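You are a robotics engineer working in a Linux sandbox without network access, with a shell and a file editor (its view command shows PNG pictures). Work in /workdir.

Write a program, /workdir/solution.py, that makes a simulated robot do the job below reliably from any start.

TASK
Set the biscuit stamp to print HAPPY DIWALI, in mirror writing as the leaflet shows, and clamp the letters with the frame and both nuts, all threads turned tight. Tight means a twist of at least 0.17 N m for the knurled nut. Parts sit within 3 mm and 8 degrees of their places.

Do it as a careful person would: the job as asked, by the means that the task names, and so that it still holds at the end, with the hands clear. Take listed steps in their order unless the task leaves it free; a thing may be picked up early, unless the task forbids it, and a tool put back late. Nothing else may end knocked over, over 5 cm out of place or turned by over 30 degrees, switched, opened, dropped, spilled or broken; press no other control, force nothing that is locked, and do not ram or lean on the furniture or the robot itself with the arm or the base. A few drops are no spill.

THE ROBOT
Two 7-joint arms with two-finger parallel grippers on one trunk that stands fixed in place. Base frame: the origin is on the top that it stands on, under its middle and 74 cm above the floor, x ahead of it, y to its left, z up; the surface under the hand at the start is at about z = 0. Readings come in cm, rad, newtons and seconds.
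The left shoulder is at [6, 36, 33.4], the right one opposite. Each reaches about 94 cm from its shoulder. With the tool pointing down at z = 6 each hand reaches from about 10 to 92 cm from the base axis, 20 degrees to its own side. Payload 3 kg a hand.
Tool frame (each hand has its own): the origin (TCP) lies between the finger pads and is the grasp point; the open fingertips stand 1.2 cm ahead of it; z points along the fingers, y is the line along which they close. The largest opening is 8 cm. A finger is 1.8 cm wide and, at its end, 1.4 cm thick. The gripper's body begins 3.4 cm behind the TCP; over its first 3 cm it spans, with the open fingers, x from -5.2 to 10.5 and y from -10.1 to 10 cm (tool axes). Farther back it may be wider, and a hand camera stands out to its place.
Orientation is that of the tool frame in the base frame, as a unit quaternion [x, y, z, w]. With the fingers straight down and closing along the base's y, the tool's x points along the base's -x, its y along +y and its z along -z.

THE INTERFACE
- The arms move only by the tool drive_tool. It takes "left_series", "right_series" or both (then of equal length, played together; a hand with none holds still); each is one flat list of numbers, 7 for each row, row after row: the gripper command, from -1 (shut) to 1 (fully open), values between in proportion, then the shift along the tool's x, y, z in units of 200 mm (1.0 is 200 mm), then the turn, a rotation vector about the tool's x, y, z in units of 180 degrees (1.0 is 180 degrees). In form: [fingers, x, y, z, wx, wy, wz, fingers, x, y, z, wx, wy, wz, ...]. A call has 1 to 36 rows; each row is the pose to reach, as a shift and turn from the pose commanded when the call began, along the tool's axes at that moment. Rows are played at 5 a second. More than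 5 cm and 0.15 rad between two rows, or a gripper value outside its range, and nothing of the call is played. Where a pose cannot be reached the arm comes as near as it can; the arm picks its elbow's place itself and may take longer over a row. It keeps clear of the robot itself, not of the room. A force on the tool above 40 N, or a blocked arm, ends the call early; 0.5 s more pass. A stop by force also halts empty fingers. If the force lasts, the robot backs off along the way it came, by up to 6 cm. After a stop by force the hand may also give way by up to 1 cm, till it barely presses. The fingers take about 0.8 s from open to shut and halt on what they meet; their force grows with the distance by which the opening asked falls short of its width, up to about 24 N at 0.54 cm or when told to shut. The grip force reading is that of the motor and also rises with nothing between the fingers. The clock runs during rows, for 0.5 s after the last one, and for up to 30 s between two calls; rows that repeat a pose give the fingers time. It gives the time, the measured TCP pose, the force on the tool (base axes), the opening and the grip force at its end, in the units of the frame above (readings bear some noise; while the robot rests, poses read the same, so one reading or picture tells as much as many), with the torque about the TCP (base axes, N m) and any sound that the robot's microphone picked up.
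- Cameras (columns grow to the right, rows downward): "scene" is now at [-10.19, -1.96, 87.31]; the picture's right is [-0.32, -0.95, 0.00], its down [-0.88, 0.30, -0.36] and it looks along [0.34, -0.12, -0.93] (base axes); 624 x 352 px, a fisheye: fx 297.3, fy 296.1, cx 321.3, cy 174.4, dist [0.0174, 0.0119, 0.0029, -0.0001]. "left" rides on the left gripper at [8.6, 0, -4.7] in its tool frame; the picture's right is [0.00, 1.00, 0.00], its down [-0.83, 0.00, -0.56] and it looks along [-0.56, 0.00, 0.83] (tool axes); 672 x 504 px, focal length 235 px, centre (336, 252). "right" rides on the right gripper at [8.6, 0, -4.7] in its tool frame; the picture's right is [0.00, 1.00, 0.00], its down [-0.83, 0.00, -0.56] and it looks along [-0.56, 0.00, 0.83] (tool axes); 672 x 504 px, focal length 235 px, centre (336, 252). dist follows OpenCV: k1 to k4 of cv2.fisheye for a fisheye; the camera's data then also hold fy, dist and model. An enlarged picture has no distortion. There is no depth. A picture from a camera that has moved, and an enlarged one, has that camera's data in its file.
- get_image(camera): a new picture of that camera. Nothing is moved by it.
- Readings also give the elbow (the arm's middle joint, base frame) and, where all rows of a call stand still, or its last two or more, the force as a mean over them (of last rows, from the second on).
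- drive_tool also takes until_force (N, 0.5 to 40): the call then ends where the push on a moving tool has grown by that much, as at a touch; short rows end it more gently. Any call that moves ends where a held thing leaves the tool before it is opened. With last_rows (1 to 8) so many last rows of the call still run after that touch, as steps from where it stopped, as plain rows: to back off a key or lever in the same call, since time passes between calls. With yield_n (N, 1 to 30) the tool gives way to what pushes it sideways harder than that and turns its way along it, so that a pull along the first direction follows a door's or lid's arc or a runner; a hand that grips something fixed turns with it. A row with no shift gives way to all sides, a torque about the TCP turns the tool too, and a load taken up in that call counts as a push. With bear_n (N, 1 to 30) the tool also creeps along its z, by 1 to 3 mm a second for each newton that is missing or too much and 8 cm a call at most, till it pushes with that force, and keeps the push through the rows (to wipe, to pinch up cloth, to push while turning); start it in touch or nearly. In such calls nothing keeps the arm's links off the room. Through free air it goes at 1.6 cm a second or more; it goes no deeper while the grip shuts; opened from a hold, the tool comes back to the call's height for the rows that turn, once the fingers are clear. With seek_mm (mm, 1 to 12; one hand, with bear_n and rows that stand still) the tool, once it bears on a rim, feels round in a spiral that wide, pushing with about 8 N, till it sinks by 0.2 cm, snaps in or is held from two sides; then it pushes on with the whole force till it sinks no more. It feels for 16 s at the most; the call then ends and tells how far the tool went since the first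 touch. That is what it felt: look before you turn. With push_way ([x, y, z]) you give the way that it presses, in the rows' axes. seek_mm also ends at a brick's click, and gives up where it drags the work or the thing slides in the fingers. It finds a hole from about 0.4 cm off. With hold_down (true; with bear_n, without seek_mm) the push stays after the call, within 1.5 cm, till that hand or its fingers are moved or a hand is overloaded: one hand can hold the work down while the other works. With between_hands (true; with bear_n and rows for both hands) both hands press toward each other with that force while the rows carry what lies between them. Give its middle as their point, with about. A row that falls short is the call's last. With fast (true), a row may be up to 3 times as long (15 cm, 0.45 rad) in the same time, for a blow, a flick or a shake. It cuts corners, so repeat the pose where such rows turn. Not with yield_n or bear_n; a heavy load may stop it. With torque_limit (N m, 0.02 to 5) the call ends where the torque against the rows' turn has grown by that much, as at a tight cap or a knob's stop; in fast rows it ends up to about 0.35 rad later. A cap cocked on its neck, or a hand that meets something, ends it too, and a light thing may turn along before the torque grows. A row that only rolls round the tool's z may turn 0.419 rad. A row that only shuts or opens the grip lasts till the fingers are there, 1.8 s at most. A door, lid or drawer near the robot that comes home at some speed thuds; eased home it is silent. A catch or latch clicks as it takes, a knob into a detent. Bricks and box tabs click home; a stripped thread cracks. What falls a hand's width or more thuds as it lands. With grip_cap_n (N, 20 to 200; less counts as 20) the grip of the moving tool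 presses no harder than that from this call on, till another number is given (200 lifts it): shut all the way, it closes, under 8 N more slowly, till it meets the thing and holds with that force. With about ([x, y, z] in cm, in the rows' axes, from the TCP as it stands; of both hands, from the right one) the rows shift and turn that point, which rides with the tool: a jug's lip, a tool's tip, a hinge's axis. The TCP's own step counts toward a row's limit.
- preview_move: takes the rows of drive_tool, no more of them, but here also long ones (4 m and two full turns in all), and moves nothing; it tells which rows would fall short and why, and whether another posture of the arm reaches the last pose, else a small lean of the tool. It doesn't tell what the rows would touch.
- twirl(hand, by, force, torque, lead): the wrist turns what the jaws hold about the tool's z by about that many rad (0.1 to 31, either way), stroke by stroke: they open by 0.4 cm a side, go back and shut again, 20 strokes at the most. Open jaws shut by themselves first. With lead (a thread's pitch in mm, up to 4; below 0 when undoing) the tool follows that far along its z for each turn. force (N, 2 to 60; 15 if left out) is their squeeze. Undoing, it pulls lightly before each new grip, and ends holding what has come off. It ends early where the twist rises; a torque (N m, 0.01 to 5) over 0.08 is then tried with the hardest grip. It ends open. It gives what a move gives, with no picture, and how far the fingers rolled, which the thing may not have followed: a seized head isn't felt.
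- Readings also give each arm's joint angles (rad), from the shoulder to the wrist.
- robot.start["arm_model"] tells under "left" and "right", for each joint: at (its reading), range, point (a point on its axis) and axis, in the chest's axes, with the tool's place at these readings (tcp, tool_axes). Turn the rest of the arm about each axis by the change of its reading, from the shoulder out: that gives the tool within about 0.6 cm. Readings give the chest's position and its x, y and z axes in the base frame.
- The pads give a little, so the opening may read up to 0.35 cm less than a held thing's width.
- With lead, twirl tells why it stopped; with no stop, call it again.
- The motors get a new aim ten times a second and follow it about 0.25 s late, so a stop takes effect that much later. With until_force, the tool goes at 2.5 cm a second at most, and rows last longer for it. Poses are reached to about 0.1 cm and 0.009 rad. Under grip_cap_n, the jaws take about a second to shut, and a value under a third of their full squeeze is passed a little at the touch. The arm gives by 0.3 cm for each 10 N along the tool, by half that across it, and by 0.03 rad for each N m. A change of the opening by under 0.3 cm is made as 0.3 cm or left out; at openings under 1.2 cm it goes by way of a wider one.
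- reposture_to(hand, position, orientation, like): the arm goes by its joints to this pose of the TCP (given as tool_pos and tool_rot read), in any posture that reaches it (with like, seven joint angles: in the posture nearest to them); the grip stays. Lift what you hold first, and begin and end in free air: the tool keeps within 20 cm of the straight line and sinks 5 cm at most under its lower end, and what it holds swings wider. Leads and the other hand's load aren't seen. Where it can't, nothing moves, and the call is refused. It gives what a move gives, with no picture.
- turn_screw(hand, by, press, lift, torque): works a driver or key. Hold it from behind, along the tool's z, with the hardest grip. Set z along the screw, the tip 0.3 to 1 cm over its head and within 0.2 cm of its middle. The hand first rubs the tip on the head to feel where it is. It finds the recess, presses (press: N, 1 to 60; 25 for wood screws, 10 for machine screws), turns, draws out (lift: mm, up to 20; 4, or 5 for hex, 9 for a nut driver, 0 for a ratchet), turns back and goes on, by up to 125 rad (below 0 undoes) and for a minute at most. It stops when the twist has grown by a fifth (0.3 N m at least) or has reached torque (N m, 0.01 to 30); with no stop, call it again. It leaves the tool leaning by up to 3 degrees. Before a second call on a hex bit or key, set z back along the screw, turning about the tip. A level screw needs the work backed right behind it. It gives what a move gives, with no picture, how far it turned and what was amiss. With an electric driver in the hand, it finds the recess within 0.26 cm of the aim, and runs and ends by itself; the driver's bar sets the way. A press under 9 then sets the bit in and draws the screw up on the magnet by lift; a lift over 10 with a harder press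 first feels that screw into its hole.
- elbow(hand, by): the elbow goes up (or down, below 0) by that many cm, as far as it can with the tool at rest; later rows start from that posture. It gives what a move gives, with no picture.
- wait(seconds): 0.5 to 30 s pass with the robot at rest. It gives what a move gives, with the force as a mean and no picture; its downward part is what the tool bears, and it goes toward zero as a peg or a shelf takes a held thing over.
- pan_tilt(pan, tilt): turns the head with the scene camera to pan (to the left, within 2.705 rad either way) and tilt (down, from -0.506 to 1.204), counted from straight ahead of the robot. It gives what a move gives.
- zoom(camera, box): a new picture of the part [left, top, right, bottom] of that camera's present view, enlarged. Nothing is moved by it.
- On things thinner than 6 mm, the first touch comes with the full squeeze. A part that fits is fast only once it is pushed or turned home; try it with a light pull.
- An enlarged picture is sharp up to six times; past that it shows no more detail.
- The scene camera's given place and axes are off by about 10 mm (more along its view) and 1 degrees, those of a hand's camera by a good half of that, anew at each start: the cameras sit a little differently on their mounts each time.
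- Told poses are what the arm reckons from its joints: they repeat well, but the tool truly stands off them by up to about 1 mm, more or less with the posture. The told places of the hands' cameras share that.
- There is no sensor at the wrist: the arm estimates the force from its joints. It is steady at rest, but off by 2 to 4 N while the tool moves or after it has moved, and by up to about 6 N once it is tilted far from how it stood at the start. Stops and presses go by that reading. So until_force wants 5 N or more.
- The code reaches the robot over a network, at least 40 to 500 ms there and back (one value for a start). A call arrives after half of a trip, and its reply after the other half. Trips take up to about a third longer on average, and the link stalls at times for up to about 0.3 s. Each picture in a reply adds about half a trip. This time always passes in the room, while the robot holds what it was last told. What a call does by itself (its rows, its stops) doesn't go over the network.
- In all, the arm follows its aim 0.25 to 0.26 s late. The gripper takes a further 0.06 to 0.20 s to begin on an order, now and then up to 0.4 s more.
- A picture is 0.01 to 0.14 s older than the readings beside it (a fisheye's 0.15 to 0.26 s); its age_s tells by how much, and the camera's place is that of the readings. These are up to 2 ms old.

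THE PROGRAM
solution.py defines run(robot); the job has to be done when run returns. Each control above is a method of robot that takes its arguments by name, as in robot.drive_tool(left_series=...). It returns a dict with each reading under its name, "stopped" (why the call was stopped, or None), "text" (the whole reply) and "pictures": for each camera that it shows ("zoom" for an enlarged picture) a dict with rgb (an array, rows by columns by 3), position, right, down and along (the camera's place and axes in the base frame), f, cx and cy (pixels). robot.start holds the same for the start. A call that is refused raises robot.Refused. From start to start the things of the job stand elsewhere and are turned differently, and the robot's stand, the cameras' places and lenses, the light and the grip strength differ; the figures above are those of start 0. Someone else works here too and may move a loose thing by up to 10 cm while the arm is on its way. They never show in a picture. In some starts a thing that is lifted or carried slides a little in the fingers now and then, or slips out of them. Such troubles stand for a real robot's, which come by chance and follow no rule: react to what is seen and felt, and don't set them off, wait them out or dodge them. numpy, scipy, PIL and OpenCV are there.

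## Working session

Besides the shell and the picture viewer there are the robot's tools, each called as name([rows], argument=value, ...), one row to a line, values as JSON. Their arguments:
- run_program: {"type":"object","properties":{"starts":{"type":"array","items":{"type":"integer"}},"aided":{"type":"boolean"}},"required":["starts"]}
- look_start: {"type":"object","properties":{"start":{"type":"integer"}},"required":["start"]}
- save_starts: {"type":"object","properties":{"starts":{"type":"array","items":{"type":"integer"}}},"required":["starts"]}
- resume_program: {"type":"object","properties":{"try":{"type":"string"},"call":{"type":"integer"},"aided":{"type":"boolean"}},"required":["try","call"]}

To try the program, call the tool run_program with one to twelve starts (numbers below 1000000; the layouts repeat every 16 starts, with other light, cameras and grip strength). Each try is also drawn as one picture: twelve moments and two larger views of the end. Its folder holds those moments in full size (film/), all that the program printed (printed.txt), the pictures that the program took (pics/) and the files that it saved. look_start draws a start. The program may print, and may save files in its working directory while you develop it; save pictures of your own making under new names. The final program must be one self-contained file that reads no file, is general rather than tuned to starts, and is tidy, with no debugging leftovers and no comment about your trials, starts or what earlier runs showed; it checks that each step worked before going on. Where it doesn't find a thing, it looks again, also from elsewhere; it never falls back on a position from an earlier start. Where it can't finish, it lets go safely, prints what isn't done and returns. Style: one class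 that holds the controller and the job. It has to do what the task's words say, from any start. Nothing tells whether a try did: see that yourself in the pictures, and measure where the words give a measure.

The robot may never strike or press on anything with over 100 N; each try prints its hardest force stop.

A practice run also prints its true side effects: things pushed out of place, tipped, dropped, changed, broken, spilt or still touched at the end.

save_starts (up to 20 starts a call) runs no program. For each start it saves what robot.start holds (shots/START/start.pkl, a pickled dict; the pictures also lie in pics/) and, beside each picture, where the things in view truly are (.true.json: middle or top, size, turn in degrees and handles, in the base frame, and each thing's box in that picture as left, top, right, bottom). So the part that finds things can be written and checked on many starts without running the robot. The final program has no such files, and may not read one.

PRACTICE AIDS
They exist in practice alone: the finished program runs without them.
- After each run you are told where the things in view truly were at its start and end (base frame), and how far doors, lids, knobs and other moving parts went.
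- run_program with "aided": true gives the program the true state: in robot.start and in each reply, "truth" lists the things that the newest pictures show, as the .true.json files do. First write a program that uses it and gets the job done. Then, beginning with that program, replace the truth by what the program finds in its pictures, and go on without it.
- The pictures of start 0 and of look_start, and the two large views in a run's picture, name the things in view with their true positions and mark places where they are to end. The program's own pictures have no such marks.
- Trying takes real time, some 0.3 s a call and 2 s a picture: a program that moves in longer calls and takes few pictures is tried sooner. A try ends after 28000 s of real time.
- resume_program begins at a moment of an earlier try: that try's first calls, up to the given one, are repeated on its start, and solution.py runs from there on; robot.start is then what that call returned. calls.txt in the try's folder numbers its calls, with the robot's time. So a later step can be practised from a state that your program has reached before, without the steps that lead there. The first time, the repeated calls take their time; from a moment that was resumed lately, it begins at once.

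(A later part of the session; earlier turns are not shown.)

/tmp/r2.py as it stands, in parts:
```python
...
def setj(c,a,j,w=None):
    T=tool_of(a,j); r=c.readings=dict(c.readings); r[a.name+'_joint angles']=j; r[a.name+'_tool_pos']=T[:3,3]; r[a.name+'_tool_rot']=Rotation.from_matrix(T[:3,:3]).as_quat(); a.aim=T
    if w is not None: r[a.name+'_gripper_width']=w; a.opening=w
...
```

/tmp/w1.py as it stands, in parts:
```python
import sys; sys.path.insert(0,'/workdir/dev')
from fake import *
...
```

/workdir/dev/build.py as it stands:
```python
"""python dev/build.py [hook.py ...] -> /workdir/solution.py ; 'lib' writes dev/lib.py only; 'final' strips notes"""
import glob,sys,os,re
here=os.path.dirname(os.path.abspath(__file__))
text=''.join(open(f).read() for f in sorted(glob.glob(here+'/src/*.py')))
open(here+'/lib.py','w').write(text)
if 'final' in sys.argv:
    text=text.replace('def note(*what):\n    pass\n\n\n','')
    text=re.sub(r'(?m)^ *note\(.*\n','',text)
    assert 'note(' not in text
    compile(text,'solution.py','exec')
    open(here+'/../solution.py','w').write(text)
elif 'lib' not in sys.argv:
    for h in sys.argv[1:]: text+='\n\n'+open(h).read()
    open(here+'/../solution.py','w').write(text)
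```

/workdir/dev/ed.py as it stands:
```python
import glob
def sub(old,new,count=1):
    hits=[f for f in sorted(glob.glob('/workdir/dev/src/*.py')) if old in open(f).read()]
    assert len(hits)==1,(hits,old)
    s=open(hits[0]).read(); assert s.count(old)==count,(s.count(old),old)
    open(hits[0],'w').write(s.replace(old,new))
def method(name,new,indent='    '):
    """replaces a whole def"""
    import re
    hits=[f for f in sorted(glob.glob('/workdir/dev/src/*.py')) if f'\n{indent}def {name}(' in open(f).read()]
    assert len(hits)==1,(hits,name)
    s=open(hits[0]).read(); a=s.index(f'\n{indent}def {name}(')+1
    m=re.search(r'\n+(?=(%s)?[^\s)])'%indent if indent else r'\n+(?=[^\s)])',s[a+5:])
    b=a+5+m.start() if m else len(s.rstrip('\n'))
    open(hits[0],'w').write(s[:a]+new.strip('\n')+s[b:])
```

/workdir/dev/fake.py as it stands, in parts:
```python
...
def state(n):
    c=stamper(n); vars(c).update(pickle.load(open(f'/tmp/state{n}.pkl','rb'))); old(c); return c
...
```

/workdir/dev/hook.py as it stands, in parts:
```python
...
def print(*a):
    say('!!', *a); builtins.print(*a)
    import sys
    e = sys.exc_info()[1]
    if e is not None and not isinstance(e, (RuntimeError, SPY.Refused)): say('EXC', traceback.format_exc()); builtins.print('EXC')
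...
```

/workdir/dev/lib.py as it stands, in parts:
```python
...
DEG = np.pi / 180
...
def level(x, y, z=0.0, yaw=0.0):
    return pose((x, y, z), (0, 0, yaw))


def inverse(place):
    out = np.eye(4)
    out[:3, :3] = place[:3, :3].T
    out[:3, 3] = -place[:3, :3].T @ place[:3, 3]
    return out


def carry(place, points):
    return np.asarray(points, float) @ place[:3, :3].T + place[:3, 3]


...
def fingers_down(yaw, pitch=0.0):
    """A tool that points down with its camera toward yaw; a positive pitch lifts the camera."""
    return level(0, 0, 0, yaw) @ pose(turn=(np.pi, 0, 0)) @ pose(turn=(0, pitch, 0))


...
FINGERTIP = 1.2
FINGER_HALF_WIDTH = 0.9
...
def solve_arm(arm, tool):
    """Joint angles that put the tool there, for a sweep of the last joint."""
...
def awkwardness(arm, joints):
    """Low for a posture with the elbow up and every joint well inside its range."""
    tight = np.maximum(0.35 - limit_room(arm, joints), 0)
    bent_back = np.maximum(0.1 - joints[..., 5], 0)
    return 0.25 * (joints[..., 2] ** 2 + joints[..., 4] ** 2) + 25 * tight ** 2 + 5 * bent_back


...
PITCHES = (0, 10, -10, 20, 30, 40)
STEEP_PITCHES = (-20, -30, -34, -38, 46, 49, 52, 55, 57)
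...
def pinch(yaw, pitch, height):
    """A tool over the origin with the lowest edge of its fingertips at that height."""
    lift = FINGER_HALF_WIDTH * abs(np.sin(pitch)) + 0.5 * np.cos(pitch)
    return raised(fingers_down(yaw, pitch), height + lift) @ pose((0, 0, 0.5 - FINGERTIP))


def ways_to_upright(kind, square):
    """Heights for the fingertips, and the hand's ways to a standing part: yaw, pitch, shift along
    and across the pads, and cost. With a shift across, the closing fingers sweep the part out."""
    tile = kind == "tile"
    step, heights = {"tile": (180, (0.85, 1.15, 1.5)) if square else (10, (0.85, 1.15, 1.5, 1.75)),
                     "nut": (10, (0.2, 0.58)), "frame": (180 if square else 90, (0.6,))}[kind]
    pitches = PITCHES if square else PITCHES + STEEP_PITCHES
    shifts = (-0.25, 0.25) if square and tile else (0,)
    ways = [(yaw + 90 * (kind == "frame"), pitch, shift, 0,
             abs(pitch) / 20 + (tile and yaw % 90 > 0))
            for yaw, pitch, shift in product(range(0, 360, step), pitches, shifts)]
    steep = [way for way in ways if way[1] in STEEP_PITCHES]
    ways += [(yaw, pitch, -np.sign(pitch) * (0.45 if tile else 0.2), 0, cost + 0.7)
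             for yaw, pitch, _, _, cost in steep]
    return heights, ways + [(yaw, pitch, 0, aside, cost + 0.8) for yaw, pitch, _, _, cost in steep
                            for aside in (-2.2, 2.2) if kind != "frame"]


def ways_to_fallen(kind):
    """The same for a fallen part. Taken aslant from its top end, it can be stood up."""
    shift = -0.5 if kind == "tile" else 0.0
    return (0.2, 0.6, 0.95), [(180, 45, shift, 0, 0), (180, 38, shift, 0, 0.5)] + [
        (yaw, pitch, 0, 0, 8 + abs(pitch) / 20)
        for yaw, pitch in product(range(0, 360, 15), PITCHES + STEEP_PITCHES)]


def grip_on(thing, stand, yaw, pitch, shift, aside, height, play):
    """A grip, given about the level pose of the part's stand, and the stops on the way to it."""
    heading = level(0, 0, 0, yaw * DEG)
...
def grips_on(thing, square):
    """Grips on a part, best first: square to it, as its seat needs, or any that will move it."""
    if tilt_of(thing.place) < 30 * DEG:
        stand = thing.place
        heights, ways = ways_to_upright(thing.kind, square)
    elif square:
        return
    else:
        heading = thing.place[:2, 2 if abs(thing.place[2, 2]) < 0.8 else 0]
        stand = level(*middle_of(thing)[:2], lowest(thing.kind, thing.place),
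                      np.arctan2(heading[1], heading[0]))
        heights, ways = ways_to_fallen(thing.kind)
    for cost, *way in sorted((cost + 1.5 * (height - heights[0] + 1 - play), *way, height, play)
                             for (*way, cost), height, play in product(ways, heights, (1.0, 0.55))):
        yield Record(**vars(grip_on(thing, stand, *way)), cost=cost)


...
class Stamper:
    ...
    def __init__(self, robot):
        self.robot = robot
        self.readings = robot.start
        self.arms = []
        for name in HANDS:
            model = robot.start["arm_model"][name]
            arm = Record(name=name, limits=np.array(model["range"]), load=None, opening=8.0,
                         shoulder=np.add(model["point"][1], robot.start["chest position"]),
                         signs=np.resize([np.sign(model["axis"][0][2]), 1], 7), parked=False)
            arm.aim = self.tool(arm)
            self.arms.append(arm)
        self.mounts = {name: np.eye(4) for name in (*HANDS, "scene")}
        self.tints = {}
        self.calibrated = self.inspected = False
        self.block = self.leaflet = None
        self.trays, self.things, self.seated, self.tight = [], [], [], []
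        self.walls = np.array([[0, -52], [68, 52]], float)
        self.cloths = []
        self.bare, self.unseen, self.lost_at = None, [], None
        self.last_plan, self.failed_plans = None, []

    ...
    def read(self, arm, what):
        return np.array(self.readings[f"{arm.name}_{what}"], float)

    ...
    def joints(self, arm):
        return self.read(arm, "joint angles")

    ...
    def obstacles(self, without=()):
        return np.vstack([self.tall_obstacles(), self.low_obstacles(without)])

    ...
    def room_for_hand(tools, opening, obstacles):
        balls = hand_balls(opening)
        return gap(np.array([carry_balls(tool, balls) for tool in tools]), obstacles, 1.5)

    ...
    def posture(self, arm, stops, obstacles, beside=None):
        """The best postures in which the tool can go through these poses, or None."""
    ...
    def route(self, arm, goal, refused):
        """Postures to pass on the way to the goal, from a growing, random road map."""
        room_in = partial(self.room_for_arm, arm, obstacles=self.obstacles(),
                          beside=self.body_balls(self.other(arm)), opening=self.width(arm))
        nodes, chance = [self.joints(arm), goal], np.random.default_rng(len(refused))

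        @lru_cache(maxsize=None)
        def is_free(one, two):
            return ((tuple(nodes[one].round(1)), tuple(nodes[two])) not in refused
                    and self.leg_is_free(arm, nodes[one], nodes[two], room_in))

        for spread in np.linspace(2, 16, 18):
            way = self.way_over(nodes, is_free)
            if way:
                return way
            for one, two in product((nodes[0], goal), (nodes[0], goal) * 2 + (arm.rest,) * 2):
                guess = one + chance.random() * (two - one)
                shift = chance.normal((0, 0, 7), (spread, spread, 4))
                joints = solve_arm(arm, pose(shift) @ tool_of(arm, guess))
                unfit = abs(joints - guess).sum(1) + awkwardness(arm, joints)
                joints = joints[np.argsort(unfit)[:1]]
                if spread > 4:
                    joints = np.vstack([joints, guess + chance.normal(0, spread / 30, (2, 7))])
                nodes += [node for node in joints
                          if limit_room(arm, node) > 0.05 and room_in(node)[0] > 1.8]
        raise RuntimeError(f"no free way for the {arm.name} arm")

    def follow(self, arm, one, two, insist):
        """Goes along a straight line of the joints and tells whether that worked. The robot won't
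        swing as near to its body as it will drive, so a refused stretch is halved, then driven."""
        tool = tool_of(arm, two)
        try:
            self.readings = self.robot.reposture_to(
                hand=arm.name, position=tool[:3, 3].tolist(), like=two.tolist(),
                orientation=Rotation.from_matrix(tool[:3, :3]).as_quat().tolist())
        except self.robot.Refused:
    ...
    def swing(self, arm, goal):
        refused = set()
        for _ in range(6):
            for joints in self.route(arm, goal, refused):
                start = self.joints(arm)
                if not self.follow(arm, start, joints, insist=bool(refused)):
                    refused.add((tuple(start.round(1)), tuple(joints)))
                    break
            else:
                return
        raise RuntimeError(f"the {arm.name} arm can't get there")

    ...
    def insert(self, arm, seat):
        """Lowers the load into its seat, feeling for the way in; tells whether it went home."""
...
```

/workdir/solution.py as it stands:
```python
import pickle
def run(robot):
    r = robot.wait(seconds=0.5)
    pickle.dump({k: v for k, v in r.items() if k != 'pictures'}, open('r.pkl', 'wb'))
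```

```bash
cd /workdir; cat > /tmp/e1.py <<'EOF'
import sys; sys.path.insert(0,'/workdir/dev')
from ed import *
method('ways_to_upright','''
@lru_cache(maxsize=None)
def bite(pitch, shift, height):
    """How much of a standing tile's height lies between the finger pads."""
    axis = np.linspace((0, 0, 0), (0, 0, 2.1), 22)
    x, _, z = carry(inverse(level(shift, 0) @ pinch(0, pitch * DEG, height)), axis).T
    return 0.1 * np.sum((abs(x) < FINGER_HALF_WIDTH) & (z < FINGERTIP))


@lru_cache(maxsize=None)
def ways_to_upright(kind, square):
    """The hand's ways to a standing part: cost, yaw, pitch, shift along and across the pads, and
    height of the fingertips. With a shift across, the closing fingers sweep the part out."""
    tile = kind == "tile"
    step, heights = {"tile": (180, (0.85, 1.15, 1.5)) if square else (10, (0.85, 1.15, 1.5, 1.75)),
                     "nut": (10, (0.2, 0.58)), "frame": (180 if square else 90, (0.6,))}[kind]
    leans = [(0, pitch, shift, 0) for pitch in PITCHES
             for shift in ((-0.25, 0.25) if square and tile else (0,))]
    for pitch in () if square else STEEP_PITCHES:
        leans += [(0, pitch, 0, 0), (0.7, pitch, -np.sign(pitch) * (0.45 if tile else 0.2), 0)]
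        leans += [(0.8, pitch, 0, aside) for aside in (-2.2, 2.2) if kind != "frame"]
    ways = []
    for yaw, (cost, pitch, shift, aside), height in product(range(0, 360, step), leans, heights):
        if tile and yaw % 90:
            cost += 1 + 8 * np.sin(2 * yaw * DEG) ** 2 * max(0.9 - bite(pitch, shift, height), 0)
        ways.append((cost + abs(pitch) / 20 + 1.5 * (height - heights[0]),
                     yaw + 90 * (kind == "frame"), pitch, shift, aside, height))
    return ways
''',indent='')
method('ways_to_fallen','''
def ways_to_fallen(kind):
    """The same for a fallen part. Taken aslant from its top end, it can be stood up."""
    shift = -0.5 if kind == "tile" else 0.0
    leans = [(0, 180, 45, shift), (0.5, 180, 38, shift)] + [
        (8 + abs(pitch) / 20, yaw, pitch, 0)
        for yaw, pitch in product(range(0, 360, 15), PITCHES + STEEP_PITCHES)]
    return [(cost + 1.5 * (height - 0.2), *lean, 0, height)
            for (cost, *lean), height in product(leans, (0.2, 0.6, 0.95))]
''',indent='')
sub('''        stand = thing.place
        heights, ways = ways_to_upright(thing.kind, square)
''','''        stand, ways = thing.place, ways_to_upright(thing.kind, square)
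''')
sub('''        heights, ways = ways_to_fallen(thing.kind)
    for cost, *way in sorted((cost + 1.5 * (height - heights[0] + 1 - play), *way, height, play)
                             for (*way, cost), height, play in product(ways, heights, (1.0, 0.55))):
''','''        ways = ways_to_fallen(thing.kind)
    for cost, *way in sorted((cost + 1.5 * (1 - play), *way, play)
                             for (cost, *way), play in product(ways, (1.0, 0.55))):
''')
EOF
cp -r dev/src /tmp/src_before_bite; python /tmp/e1.py; python dev/build.py lib; cat /tmp/w1.py; cat /tmp/t7.py; cat dev/hook.py; cat dev/fake.py
```

```text
import sys; sys.path.insert(0,'/workdir/dev')
from fake import *
c=state(9)
for a in c.arms:
    j=solve_arm(a,level(42,a.shoulder[1],50)@fingers_down(np.pi)); a.rest=j[awkwardness(a,j).argmin()]
w=[t for t in c.things if t.letter=='W'][0]
print([ (name_of(t),middle_of(t)) for t in c.things if middle_of(t)[1]<-15])
def overlap(g):
    # contact edges
    out=[]
    low,high=carry(g.held,SOLIDS['tile'][1])
    for s in (1,-1):
        k=np.argmax(s*low[:,1]); pts=np.linspace(low[k],high[k],31)
        inside=(abs(pts[:,0])<0.9)&(pts[:,2]<1.2)&(pts[:,2]>-0.9)
        out.append(inside.mean()*1.52)
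    return np.round(out,2)
for x,y,yaw in ((17.6,-34.3,146),(16.1,-34.5,108)):
    w.place=level(x,y,0,yaw*DEG); obs=c.obstacles([w]); n=0
    print('---',x,y,yaw)
    for g in grips_on(w,False):
        r=c.room_for_hand([g.tool],g.opening,obs)[0]
        if r<0.1: continue
        p=[c.posture(a,g.stops,obs) for a in c.arms]
        print(f'cost{g.cost:.2f} yaw{np.degrees(yaw_of(g.tool)):.0f} rel{(np.degrees(yaw_of(g.tool))-yaw)%180:.0f} pitch{np.degrees(np.arcsin(g.tool[2,0])):.0f} tcp{g.tool[:3,3]} w{g.width:.2f} room{r:.2f} ov{overlap(g)}',[q and round(q.cost,1) for q in p])
        n+=1
        if n>40: break
"""plans + routes through a whole job, kinematic only"""
import sys; sys.path.insert(0,'/workdir/dev')
from fake import *
import lib
def setj(c,a,j,w=None):
    T=tool_of(a,j); r=c.readings=dict(c.readings); r[a.name+'_joint angles']=j; r[a.name+'_tool_pos']=T[:3,3]; r[a.name+'_tool_rot']=Rotation.from_matrix(T[:3,:3]).as_quat(); a.aim=T
    if w is not None: r[a.name+'_gripper_width']=w; a.opening=w
LEGS=[]
def swing(c,a,goal):
    t0=time.time()
    try: way=c.route(a,goal,set()); LEGS.append(f'{len(way)}'+(f'({time.time()-t0:.0f}s)' if time.time()-t0>1.5 else ''))
    except RuntimeError: LEGS.append(f'NOWAY({time.time()-t0:.0f}s)')
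    setj(c,a,goal); a.parked=False
Stamper.swing=swing
def legs():
    s=','.join(LEGS); LEGS.clear(); return '' if set(s)<=set('1,') else '['+s+']'
for n in map(int,sys.argv[1:]):
    c=state(n); out=[]; T0=time.time()
    for a in c.arms:
        j=solve_arm(a,level(42,a.shoulder[1],50)@fingers_down(np.pi)); a.rest=j[awkwardness(a,j).argmin()]; setj(c,a,a.rest,3.0); a.parked=True
    for seat in TILE_SEATS+[FRAME_SEAT]+NUT_SEATS:
        th=[t for t in c.things if (t.kind,t.letter)==(seat.kind,seat.letter)] or [t for t in c.things if (t.kind,t.letter)==(seat.kind,None)]
        t0=time.time()
        if not th: out.append(name_of(seat)+' MISSING'); c.seated.append(seat); continue
        p=th[0].letter==seat.letter and c.plan_pick(th,seat) or c.plan_pick(th,None); t=time.time()-t0
        if not p: out.append(f'{name_of(seat)} NOPLAN{middle_of(th[0])[:2].round()} {t:.0f}s'); c.things=[x for x in c.things if x is not th[0]]
        else:
            g=p.grip; a=p.arm; pitch=np.degrees(np.arcsin(g.tool[2,0]))
            c.travel(p); c.things=[x for x in c.things if x is not g.thing]
            if p.direct:
                a.load=Record(kind=seat.kind,letter=seat.letter,held=g.held); setj(c,a,p.joints[0],g.width)
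                q=c.plan_seating(a,seat,g.held,g.width,c.obstacles()); c.travel(q); a.load=None; setj(c,a,q.joints[0],g.width+.7)
            out.append(f"{seat.letter or seat.kind}:{a.name[0]}{p.cost:.1f}"+(f' p{pitch:.0f}' if abs(pitch)>3 else '')+('' if p.direct else ' STAGE')+(f'@{middle_of(g.thing)[:2].round()}' if p.cost>4 or not p.direct else '')+(f' {t:.0f}s' if t>4 else '')+legs())
        c.seated.append(seat)
    for seat in NUT_SEATS[::-1]:
        p=c.plan_tightening(seat,NUT_SEATS[seat is NUT_SEATS[0]])
        if p:
            c.travel(p.hold); setj(c,p.hold.arm,p.hold.joints[-1],2.9); c.swing(p.turn.arm,p.turn.joints[0]); c.park(p.turn.arm); setj(c,p.hold.arm,p.hold.joints[0]); c.park(p.hold.arm)
        out.append('T:'+(f'{p.turn.arm.name[0]}{p.cost:.1f} e{link_frames(c.arms[1],(p.hold if p.hold.arm is c.arms[1] else p.turn).joints)[2][1][:,1].min()-c.walls[0,1]:.0f}' if p else 'NONE')+legs())
    print(n,f'{time.time()-T0:.0f}s',' '.join(out),flush=True)
# ---- dev hook
import pickle, time, traceback, base64, zlib
np.set_printoptions(precision=2, suppress=True, linewidth=200)
RESUME = None
STATES = {}
TW = []
TRACE = False
class Spy:
    def __init__(s, robot):
        s.r = robot; s.start = robot.start; s.Refused = robot.Refused; s.n = 0; s.truth = []; s.t = 0; s.pics = 0
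    def __getattr__(s, name):
        f = getattr(s.r, name)
        def g(**k):
            s.n += 1
            try:
                out = f(**k)
            except s.Refused as e:
                say('REFUSED', name, str(e)[:300]); raise
            if out.get('truth'): s.truth = out['truth']
            if 'time_s' in out: s.t = out['time_s']
            if out.get('pictures'): s.pics += 1
            if name == 'reposture_to' and out.get('stopped'): say('STOP', out['text'][:300])
            if name == 'drive_tool' and ('short' in out['text'] or (out.get('stopped') and 'until_force' not in k and 'torque_limit' not in k)): say('TEXT', ' '.join(l for l in out['text'].split('\n') if not l.startswith(('left_', 'right_', 'chest', 'head', 'time_s', 'truth')))[:400])
            return out
        return g
SPY = None
import builtins
LOG = open('log.txt', 'w')
def say(*a):
    builtins.print(f'[{SPY.n} {SPY.t:.0f}s]', *a, file=LOG, flush=True)
def print(*a):
    say('!!', *a); builtins.print(*a)
    import sys
    e = sys.exc_info()[1]
    if e is not None and not isinstance(e, (RuntimeError, SPY.Refused)): say('EXC', traceback.format_exc()); builtins.print('EXC')
def truth_of(thing, place=None):
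    place = thing.place if place is None else place
    key = {'tile': 'tile', 'nut': 'nut', 'frame': 'teal'}[thing.kind]
    mid = middle_of(Record(kind=thing.kind, place=place))
    c = [t for t in SPY.truth if key in t['name']]
    if not c: return ''
    t = min(c, key=lambda t: np.linalg.norm(np.subtract(t['centre'], mid)))
    if np.linalg.norm(np.subtract(t['centre'], mid)) > 2.5: return ' NOTRUTH'
    dy = (np.degrees(yaw_of(place)) - t['yaw'] + 90) % 180 - 90
    nm = t['name'].split()[1].upper() if thing.kind == 'tile' else ''
    return f" err{mid - t['centre']}" + (f'{dy:.0f}' if thing.kind != 'nut' else '') + (f' IS {nm}' if nm != (thing.letter or '') else '')
def brief(t):
    return f"{t.letter or t.kind}{middle_of(t)}{np.degrees(yaw_of(t.place)):.0f}" + (f' tilt{np.degrees(tilt_of(t.place)):.0f}' if tilt_of(t.place) > .06 else '') + f" q{getattr(t, 'quality', 0):.2f}"
def block_truth(b):
    t = [t for t in SPY.truth if 'block' in t['name']]
    return f"err{b[:2, 3] - t[0]['centre'][:2]}{np.degrees(yaw_of(b)) - t[0]['yaw']:.1f}" if t else ''
def note(what, *a):
    if not what: return
    if what == 'calibrate': say(what, a[0], a[1][:3], a[1][3:6] * 100, a[1][6:9], a[1][9:] * 100, round(a[2], 2))
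    elif what == 'survey':
        c = a[0]; say(what, c.block[:2, 3], block_truth(c.block), '; '.join(brief(t) for t in c.things))
    elif what == 'look':
        c, arm, p, span = a
        say(what, arm.name, '; '.join(brief(t) + truth_of(t) for t in c.things if np.linalg.norm((middle_of(t) - p)[:2]) < span))
    elif what == 'block':
        c, b, q = a; say(what, (b - c.block)[:3, 3], f'{np.degrees(yaw_of(b) - yaw_of(c.block)):.2f} q{q:.2f}', block_truth(b))
    elif what == 'load':
        c, arm, held, first, q = a
        say(what, (held - arm.load.held)[:3, 3], np.degrees(turn_between(arm.load.held, held)), f'q{first:.2f} {q:.2f}', truth_of(arm.load, c.tool(arm) @ held))
    elif what == 'plan':
        p = a[1]
        say(what, p and f"{p.arm.name} {brief(p.grip.thing)} cost{p.cost:.1f} pitch{np.degrees(np.arcsin(p.grip.tool[2, 0])):.0f} yaw{np.degrees(yaw_of(p.grip.tool)):.0f} open{p.grip.opening:.1f} {'direct' if p.direct else 'STAGE'} {'at hand' if p.grip.at_hand else ''}")
    elif what == 'touch':
        c, arm, goal = a; say('TOUCH', (c.tool(arm) - goal)[:3, 3], c.read(arm, 'force'))
    elif what == 'grip':
        c, arm, g = a; say(what, c.width(arm), round(g.width, 2), c.readings[arm.name + '_gripper_force'], (c.tool(arm) - g.tool)[:3, 3], c.read(arm, 'force'))
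    elif what == 'insert':
        c, arm, off, h, goal = a; say(what, off, f'h{h:.2f}', (c.tool(arm) - goal)[:3, 3], c.read(arm, 'force'), bool(c.readings['stopped']))
    elif what == 'twist':
        c, arm, t = a; TW.append(f"{t:.2f}/{turn_between(c.tool(arm), arm.aim)[2] / 0.03:.2f}")
    elif what == 'stroke':
        c, arm, t = a
        tr = ''
        if TRACE:
            SPY.get_image(camera=arm.name)
            tr = ' '.join(f"{x['centre'][:2]}{x['yaw']:.0f}" for x in SPY.truth if 'nut' in x['name'] or 'block' in x['name'])
        say(what, *TW, f'after {t:.2f}', tr); TW.clear()
    elif what == 'step':
        c = a[0]; say('=====', a[1], f'cpu{time.process_time():.0f} pics{SPY.pics}')
        STATES[SPY.n] = pickle.dumps((SPY.n, dump_state(c)))
    else: say(what, *[np.round(x, 2) if isinstance(x, (float, np.floating)) else x for x in a])
def dump_state(c):
    d = {k: v for k, v in vars(c).items() if k != 'robot'}
    d['readings'] = {k: v for k, v in c.readings.items() if k not in ('pictures', 'truth', 'arm_model')}
    seats = TILE_SEATS + [FRAME_SEAT] + NUT_SEATS
    for k in ('seated', 'tight'): d[k] = [[s is x for s in seats].index(True) for x in d[k]]
    return d
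VIEWS = {}
_hand_view, _scene_view = Stamper.hand_view, Stamper.scene_view
def hand_view(c, arm, point, span):
    view = _hand_view(c, arm, point, span)
    VIEWS[SPY.n] = pickle.dumps((SPY.pics, dump_state(c), arm.name, point, span, SPY.truth))
    return view
def scene_view(c):
    view = _scene_view(c)
    VIEWS[SPY.n] = pickle.dumps((SPY.pics - 8, dump_state(c), 'scene', None, None, SPY.truth))
    return view
Stamper.hand_view, Stamper.scene_view = hand_view, scene_view
def run(robot):
    global SPY
    SPY = Spy(robot)
    try:
        if RESUME:
            SPY.n, d = min((pickle.loads(zlib.decompress(base64.b64decode(r))) for r in RESUME), key=lambda e: sum(abs(np.subtract(e[1]['readings'][k], robot.start[k])).sum() for k in ('left_tool_pos', 'right_tool_pos', 'time_s')))
            c = Stamper.__new__(Stamper); vars(c).update(last_plan=None, failed_plans=[]); vars(c).update(d); vars(c).setdefault('cloths', [np.c_[d['cloth'], np.zeros(len(d['cloth']))]] if 'cloth' in d else []); c.robot = SPY; c.readings = robot.start
            seats = TILE_SEATS + [FRAME_SEAT] + NUT_SEATS
            c.seated = [seats[k] for k in c.seated]; c.tight = [seats[k] for k in c.tight]
            c.readings = SPY.wait(seconds=0.5)
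            Stamper.rise = lambda s: None
        else:
            c = Stamper(SPY)
        globals().get('job', Stamper.work)(c)
    except Exception:
        print(traceback.format_exc())
    pickle.dump((STATES, VIEWS), open('dev.pkl', 'wb'))
    say('END', f'cpu{time.process_time():.0f} pics{SPY.pics}')
import sys,pickle,os,time; sys.path.insert(0,'/workdir/dev')
os.system('python /workdir/dev/build.py lib')
from lib import *
np.set_printoptions(precision=2,suppress=True,linewidth=170)
def load(n): return pickle.load(open(n+'.pkl','rb'))
class Fake:
    class Refused(Exception): pass
    def __init__(s,n):
        s.n=n; s.start=pickle.load(open(f'/workdir/shots/{n}/start.pkl','rb')); s.k=0
    def get_image(s,camera): s.k=0; return {'pictures':{'scene':load(f'/workdir/data/{s.n}/s')['pic']}}
    def zoom(s,camera,box):
        k=s.k; s.k+=1; return {'pictures':{'zoom':load(f'/workdir/data/{s.n}/s{k//4}{k%4}')['pic']}}
def stamper(n):
    c=Stamper(Fake(n)); d=load(f'/workdir/data/{n}/s00'); c.readings=d['read']
    for a in c.arms:
        a.parked=True; j=solve_arm(a,level(42,a.shoulder[1],50)@fingers_down(np.pi)); a.rest=j[awkwardness(a,j).argmin()]
    return c
def truths(n):
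    import glob; T={}
    for f in sorted(glob.glob(f'/workdir/data/{n}/*.pkl')):
        for t in load(f[:-4])['truth']: T[t['name'],tuple(np.round(t['centre'],0)) if 'tile' in t['name'] or 'nut' in t['name'] else 0]=t
    return list(T.values())
def show(view,items,path=None,crop=None,S=1):
    im=np.clip(np.exp(view.any)-6,0,255).astype(np.uint8); im[view.hidden>0]=im[view.hidden>0]//2+np.uint8([0,0,70])
    im=cv2.resize(im,None,fx=S,fy=S,interpolation=cv2.INTER_CUBIC)
    for o,T in items:
        seen=inverse(view.place)@T; p,n,d,w=find_edges(view,o,seen,3); uv=pixels(view,carry(seen,p))
        ok=(w>.5)&(abs((uv*n).sum(1)-d)<1.5)
        for u,k in zip(uv,ok): cv2.circle(im,tuple(np.round(((u+.5)*S-.5)*8).astype(int).tolist()),6,(0,255,0) if k else (255,0,255),-1,cv2.LINE_AA,3)
    if path: cv2.imwrite(path,im[...,::-1])
    return im
def state(n):
    c=stamper(n); vars(c).update(pickle.load(open(f'/tmp/state{n}.pkl','rb'))); old(c); return c
def old(c):
    if hasattr(c,'cloth'): c.cloths=[np.c_[c.cloth,np.zeros(len(c.cloth))]]; del c.cloth
import glob,json
from PIL import Image
class Replay:
    class Refused(Exception): pass
    def __init__(s,files): s.files=list(files)
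    def pic(s):
        f=s.files.pop(0); d=json.load(open(f[:-4]+'.json')); d['rgb']=np.array(Image.open(f).convert('RGB')); s.last=f; return d
    def zoom(s,**k): return {'pictures':{'zoom':s.pic()}}
    def get_image(s,**k): return {'pictures':{'scene':s.pic()}}
def restore(d,robot=None):
    c=Stamper.__new__(Stamper); vars(c).update(last_plan=None,failed_plans=[]); vars(c).update(d); old(c); c.robot=robot
    seats=TILE_SEATS+[FRAME_SEAT]+NUT_SEATS
    c.seated=[seats[k] for k in c.seated]; c.tight=[seats[k] for k in c.tight]; return c
def devpkl(run): return pickle.load(open(glob.glob(f'/workdir/runs/{run}/dev.pkl')[0],'rb'))
def replay(run,call):
    """stamper, arm, point, span, truth as they were at that picture"""
    k,d,name,point,span,truth=pickle.loads(devpkl(run)[1][call])
    files=[f for f in sorted(glob.glob(f'/workdir/runs/{run}/pics/*.png'),key=lambda f:int(os.path.basename(f).split('_')[0])) if not os.path.basename(f).startswith('000')]
    c=restore(d,Replay(files[k-1:]))
    return c,next((a for a in c.arms if a.name==name),None),point,span,truth
def at_step(run,call): return restore(pickle.loads(devpkl(run)[0][call])[1])
```

```bash
cd /workdir; python /tmp/w1.py | cut -c1-170 | awk '/^---/{n=0} {if(n++<14)print}'; python /tmp/t7.py 9 13 1 2 10 11
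```

```text
[('W tile', array([ 17.52, -34.12,   1.22])), ('Y tile', array([ 31.  , -21.56,   1.62])), ('frame', array([ 17.3 , -20.67,   1.29])), ('T tile', array([ 30.95, -25.94,  
--- 17.6 -34.3 146
cost3.75 yaw-174 rel40 pitch55 tcp[ 18.17 -34.24   2.28] w2.42 room0.12 ov[1.13 1.03] [np.float64(1.6), np.float64(0.7)]
cost4.30 yaw-174 rel40 pitch57 tcp[ 18.18 -34.24   2.56] w2.42 room0.12 ov[0.88 0.78] [np.float64(1.6), np.float64(0.5)]
cost4.42 yaw-174 rel40 pitch55 tcp[ 18.17 -34.24   2.28] w2.42 room0.12 ov[1.13 1.03] [np.float64(1.6), np.float64(0.7)]
cost4.65 yaw166 rel20 pitch57 tcp[ 17.64 -36.58   2.26] w2.30 room0.27 ov[0.54 1.03] [None, np.float64(0.7)]
cost4.95 yaw16 rel50 pitch-34 tcp[ 18.41 -34.07   2.35] w2.37 room0.26 ov[0.49 0.78] [np.float64(1.6), None]
cost4.97 yaw-174 rel40 pitch57 tcp[ 18.18 -34.24   2.56] w2.42 room0.12 ov[0.88 0.78] [np.float64(1.6), np.float64(0.5)]
cost4.98 yaw-174 rel40 pitch55 tcp[ 18.17 -34.24   2.58] w2.42 room0.12 ov[0.83 0.74] [np.float64(1.6), np.float64(0.7)]
cost5.10 yaw166 rel20 pitch57 tcp[ 17.64 -36.58   2.56] w2.30 room0.27 ov[0.29 0.74] [None, np.float64(0.7)]
cost5.33 yaw166 rel20 pitch57 tcp[ 17.64 -36.58   2.26] w2.30 room0.27 ov[0.54 1.03] [None, np.float64(0.7)]
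cost5.63 yaw16 rel50 pitch-34 tcp[ 18.41 -34.07   2.35] w2.37 room0.26 ov[0.49 0.78] [np.float64(1.6), None]
cost5.65 yaw-174 rel40 pitch55 tcp[ 18.17 -34.24   2.58] w2.42 room0.12 ov[0.83 0.74] [np.float64(1.6), np.float64(0.7)]
cost5.70 yaw16 rel50 pitch-38 tcp[ 17.41 -32.07   2.65] w2.37 room0.15 ov[0.44 0.83] [np.float64(1.5), None]
cost5.78 yaw166 rel20 pitch57 tcp[ 17.64 -36.58   2.56] w2.30 room0.27 ov[0.29 0.74] [None, np.float64(0.7)]
--- 16.1 -34.5 108
9 8s H:r1.5[2,1] A:r0.9 P:r1.1 P:l2.3 p20[1,1,2] Y:l1.3 D:r0.8 I:l0.9[1,2,3] W:l7.7 p-34 STAGE@[ 18. -34.] 6s A:r1.8[2,1,1] L:r1.0 p-10 STAGE@[41.  8.] I:r2.1 p20 frame:l2.0[1,2,1] nut:l1.1 nut MISSING T:l2.5 e26 T:r2.8 e30[2,1,1,2]
13 4s H:r1.6[2,1] A:l1.0 P:r0.8 P:r1.1[1,2] Y:l1.3 D:l0.2 STAGE@[44. 19.] I:r1.1[2,1,1] W:l9.7 p-10 STAGE@[ 20. -24.][1,2] A:r1.4[2,2,1] L:l3.5 p-34 STAGE@[ 17. -30.][1,2] I:l0.4 STAGE@[42. 10.][2] frame:l1.0 nut:l2.2 nut:l3.5 p20 T:l2.6 e26 T:r2.7 e30
1 4s H:r1.4[2,1] A:r0.8 P:r1.7 P:r2.3 Y:l1.5[2,2,1] D:r1.1 I:r0.7 W:r1.4 p-10 A:r5.5 p40@[54. 25.][2,2] L:l1.1 I:l2.6 p20 frame:r6.0 p30@[ 25. -37.][1,1,2] nut:l1.5 nut:l1.4 T:l2.3 e22 T:r1.8 e28
2 5s H:r1.7[2,1] A:l0.5 P:l0.9[1,2] P:r2.4 p-10[2,2,1] Y:r1.0 D:r2.2 p-10 STAGE@[33. 43.] I:r0.8 W:l2.3 STAGE@[ 25. -27.][1,2] A:l1.6[2,2] L:l1.9 STAGE@[ 40. -31.] I:r1.3[2,1,1] frame:r0.5 nut:r0.5 nut:r2.1 p-20 STAGE@[ 30. -10.] T:l0.8 e27 T:r2.2 e28
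10 7s H:r1.7[2,1] A:r1.2 P:r0.9 P:r1.8 p-10 Y:r1.1 D:r1.0 I:r3.9 p-20 STAGE@[26. 44.][2] W:l1.3[3,2,1] A:r2.4[1,2,1] L:r1.2 I:l3.4 p55 STAGE@[12. 25.] frame:l1.3[2,1] nut:l0.3 nut:l0.9 T:l1.3 e25 T:r2.2 e29
11 3s H:r1.2 A:r0.8 P:r0.4 P:r0.9 Y:l1.5[1,2,1] D:l0.9 I:r1.1 W:r1.6 STAGE@[ 49. -11.] A:l1.6 L tile MISSING I:r1.5[1,2,1] frame:r0.5[2,2] nut:r0.8 nut:r3.1 p10 T:l2.0 e24 T:r1.6 e29
```

```bash
cd /workdir; cat /tmp/r2.py; cat /tmp/r3.py; cat dev/digest.py; ls runs | tail -20
```

```text
import sys; sys.path.insert(0,'/workdir/dev')
from fake import *
def setj(c,a,j,w=None):
    T=tool_of(a,j); r=c.readings=dict(c.readings); r[a.name+'_joint angles']=j; r[a.name+'_tool_pos']=T[:3,3]; r[a.name+'_tool_rot']=Rotation.from_matrix(T[:3,:3]).as_quat(); a.aim=T
    if w is not None: r[a.name+'_gripper_width']=w; a.opening=w
rng=np.random.default_rng(0); N=int(sys.argv[1]); fails=0; T=[]; L=[]
for n in (1,7,9,13):
    c=state(n)
    for a in c.arms:
        j=solve_arm(a,level(42,a.shoulder[1],50)@fingers_down(np.pi)); a.rest=j[awkwardness(a,j).argmin()]; setj(c,a,a.rest,3.0)
    obs=c.obstacles()
    def rand(a):
        while True:
            tool=level(rng.uniform(5,62),rng.uniform(-46,46),rng.uniform(6,10))@fingers_down(rng.uniform(0,7),rng.choice(PITCHES+STEEP_PITCHES)*DEG)
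            if c.room_for_hand([tool],3,obs)[0]<0.3: continue
            if a.load and gap(carry_balls(tool@a.load.held,OUTSIDES['frame']),obs)<0.5: continue
            p=c.posture(a,[tool],obs)
            if p and p.cost<5: return p.joints[0]
    for k in range(N):
        a=c.arms[k%2]; a.load=Record(kind='frame',letter=None,held=inverse(level(0,0,1.3)@fingers_down(np.pi/2))) if k%3==0 else None
        j=rand(a); g=rand(a) if k%4<2 else a.rest
        setj(c,a,j); t=time.time()
        try: L.append(len(c.route(a,g,set())))
        except RuntimeError: fails+=1; print('FAIL',n,k,a.name,bool(a.load),tool_of(a,j)[:3,3],j,'->',tool_of(a,g)[:3,3],g,f'{time.time()-t:.0f}s',flush=True)
        T.append(time.time()-t); setj(c,a,a.rest); a.load=None
print(fails,'of',len(T),'time',np.percentile(T,[50,90,99,100]),np.bincount(L))
import sys; sys.path.insert(0,'/workdir/dev')
from fake import *
exec(open('/tmp/r2.py').read().split('rng=')[0].split('import *')[1])
orig=Stamper.leg_is_free
for n,k,j in ((1,0,[ 2.75,1.54,-1.34,2.21,1.34,0.94,0.71]),(1,1,[2.35,1.57,-0.76,2.93,1.46,0.91,-1.89]),(7,0,[-0.09,-0.68,1.79,2.99,1.31,0.34,0.55]),(9,1,[-0.07,-1.11,2.34,2.88,2.1,0.14,-3.01])):
    c=state(n)
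    for a in c.arms:
        q=solve_arm(a,level(42,a.shoulder[1],50)@fingers_down(np.pi)); a.rest=q[awkwardness(a,q).argmin()]; setj(c,a,a.rest,3.0)
    a=c.arms[k]; j=np.array(j); setj(c,a,j); cnt=[0]; print('=====',link_frames(a,j)[2][1], awkwardness(a,j))
    def spy(arm,one,two,room_in):
        share=np.linspace(0,1,8+int(abs(two-one).max()*14))[:,None]; J=one+share*(two-one); P=link_frames(arm,J)[-1][1]
        ok=orig(arm,one,two,room_in); cnt[0]+=1
        if cnt[0]%12==1: print(ok,one[:2],two,P[-1],'dev%.0f'%np.linalg.norm(P-P[0]-share*(P[-1]-P[0]),axis=1).max(),'sink%.1f'%(min(P[0,2],P[-1,2])-P[:,2].min()),room_in(J)[:6])
        return ok
    Stamper.leg_is_free=staticmethod(spy)
    try: print(len(c.route(a,a.rest,set())))
    except RuntimeError as e: print(e,cnt)
"""python dev/digest.py RUNPREFIX : the unusual lines of each log"""
import sys,glob,re
cap=int(sys.argv[1])
for d in sorted(sum([glob.glob(f'/workdir/runs/{p}*') for p in sys.argv[2:]],[])):
    try: L=open(d+'/log.txt').read().split('\n')
    except OSError: continue
    print('##',d.split('/')[-1],L[-2][:40]); step=''; shown=''; out=[]; last=''
    for l in L:
        if '=====' in l: step=re.sub(r' cpu.*','',l.replace('===== ','')); continue
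        odd=any(k in l for k in ('!!','TOUCH','REFUSED','TEXT','STOP','plan None','Error','File "','drag')) or ('STAGE at' in l) or (' insert ' in l and '(0, 0)' not in l)
        m=re.search(r' seen .* ([\d.]+)$',l)
        if m and float(m[1])<0.55: odd=True
        if 'set and clamped' in l: odd=False
        key=l.split('] ',1)[-1][:25]
        if odd and (key!=last or 'insert' in key):
            if step!=shown: out.append(' > '+step); shown=step
            out.append('    '+l[:125]); last=key
    print('\n'.join(out[:cap]))
036_start6
037_start32
037_start33
037_start34
037_start35
037_start36
037_start37
037_start38
037_start39
037_start40
037_start41
037_start42
037_start43
038_start3
038_start4
038_start41
038_start6
038_start7
038_start8
039_start41
```

```bash
cd /workdir; cat > /tmp/e2.py <<'EOF'
import sys; sys.path.insert(0,'/workdir/dev')
from ed import *
sub('''        """Postures to pass on the way to the goal, from a growing, random road map."""''',
'''        """Postures to pass on the way to the goal, from a growing, random road map. Where that
        is hard, the postures by which the arm has come are added to it."""''')
sub('''        nodes, chance = [self.joints(arm), goal], np.random.default_rng(len(refused))
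''','''        nodes, chance = [self.joints(arm), goal], np.random.default_rng(len(refused))
        passed = arm.passed[-6:]
''')
sub('''                    joints = np.vstack([joints, guess + chance.normal(0, spread / 30, (2, 7))])
''','''                    joints = [*joints, *guess + chance.normal(0, spread / 30, (2, 7)), *passed]
                    passed = []
''')
sub('''                    refused.add((tuple(start.round(1)), tuple(joints)))
                    break
''','''                    refused.add((tuple(start.round(1)), tuple(joints)))
                    break
                arm.passed.append(joints)
''')
sub('''            arm.aim = self.tool(arm)
            self.arms.append(arm)''','''            arm.aim, arm.passed = self.tool(arm), []
            self.arms.append(arm)''')
EOF
python /tmp/e2.py; python dev/build.py lib
cat > /tmp/r4.py <<'EOF'
import sys; sys.path.insert(0,'/workdir/dev')
from fake import *
exec(open('/tmp/r2.py').read().split('rng=')[0].split('import *')[1])
rng=np.random.default_rng(0); N=int(sys.argv[1]); fin=fout=tot=0
for n in (1,7,9,13):
    c=state(n)
    for a in c.arms:
        j=solve_arm(a,level(42,a.shoulder[1],50)@fingers_down(np.pi)); a.rest=j[awkwardness(a,j).argmin()]; setj(c,a,a.rest,3.0); a.passed=[]
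    obs=c.obstacles()
    def rand(a):
        while True:
            tool=level(rng.uniform(5,62),rng.uniform(-46,46),rng.uniform(6,10))@fingers_down(rng.uniform(0,7),rng.choice(PITCHES+STEEP_PITCHES)*DEG)
            if c.room_for_hand([tool],3,obs)[0]<0.3: continue
            p=c.posture(a,[tool],obs)
            if p and 1.5<p.cost<8: return p
    for k in range(N):
        a=c.arms[k%2]; p=rand(a); j=p.joints[0]; tot+=1; setj(c,a,a.rest); a.passed=[a.rest]
        try: a.passed+=c.route(a,j,set())
        except RuntimeError: fin+=1; print('IN',n,k,round(p.cost,1),round(awkwardness(a,j),1),flush=True); continue
        setj(c,a,j)
        try: c.route(a,a.rest,set())
        except RuntimeError: fout+=1; print('OUT',n,k,round(p.cost,1),round(awkwardness(a,j),1),flush=True)
        setj(c,a,a.rest)
print(fin,fout,tot)
EOF
timeout 550 python /tmp/r4.py 60
```

```text
IN 1 59 3.6 2.2
IN 7 20 4.2 2.0
IN 7 27 3.8 1.5
IN 7 42 4.6 3.6
IN 9 0 4.4 3.4
IN 13 47 4.5 3.3
6 0 240
```

```bash
cd /workdir; python dev/build.py dev/hook.py; python -c "import ast;ast.parse(open('solution.py').read())"
```

```text
(no output)
```

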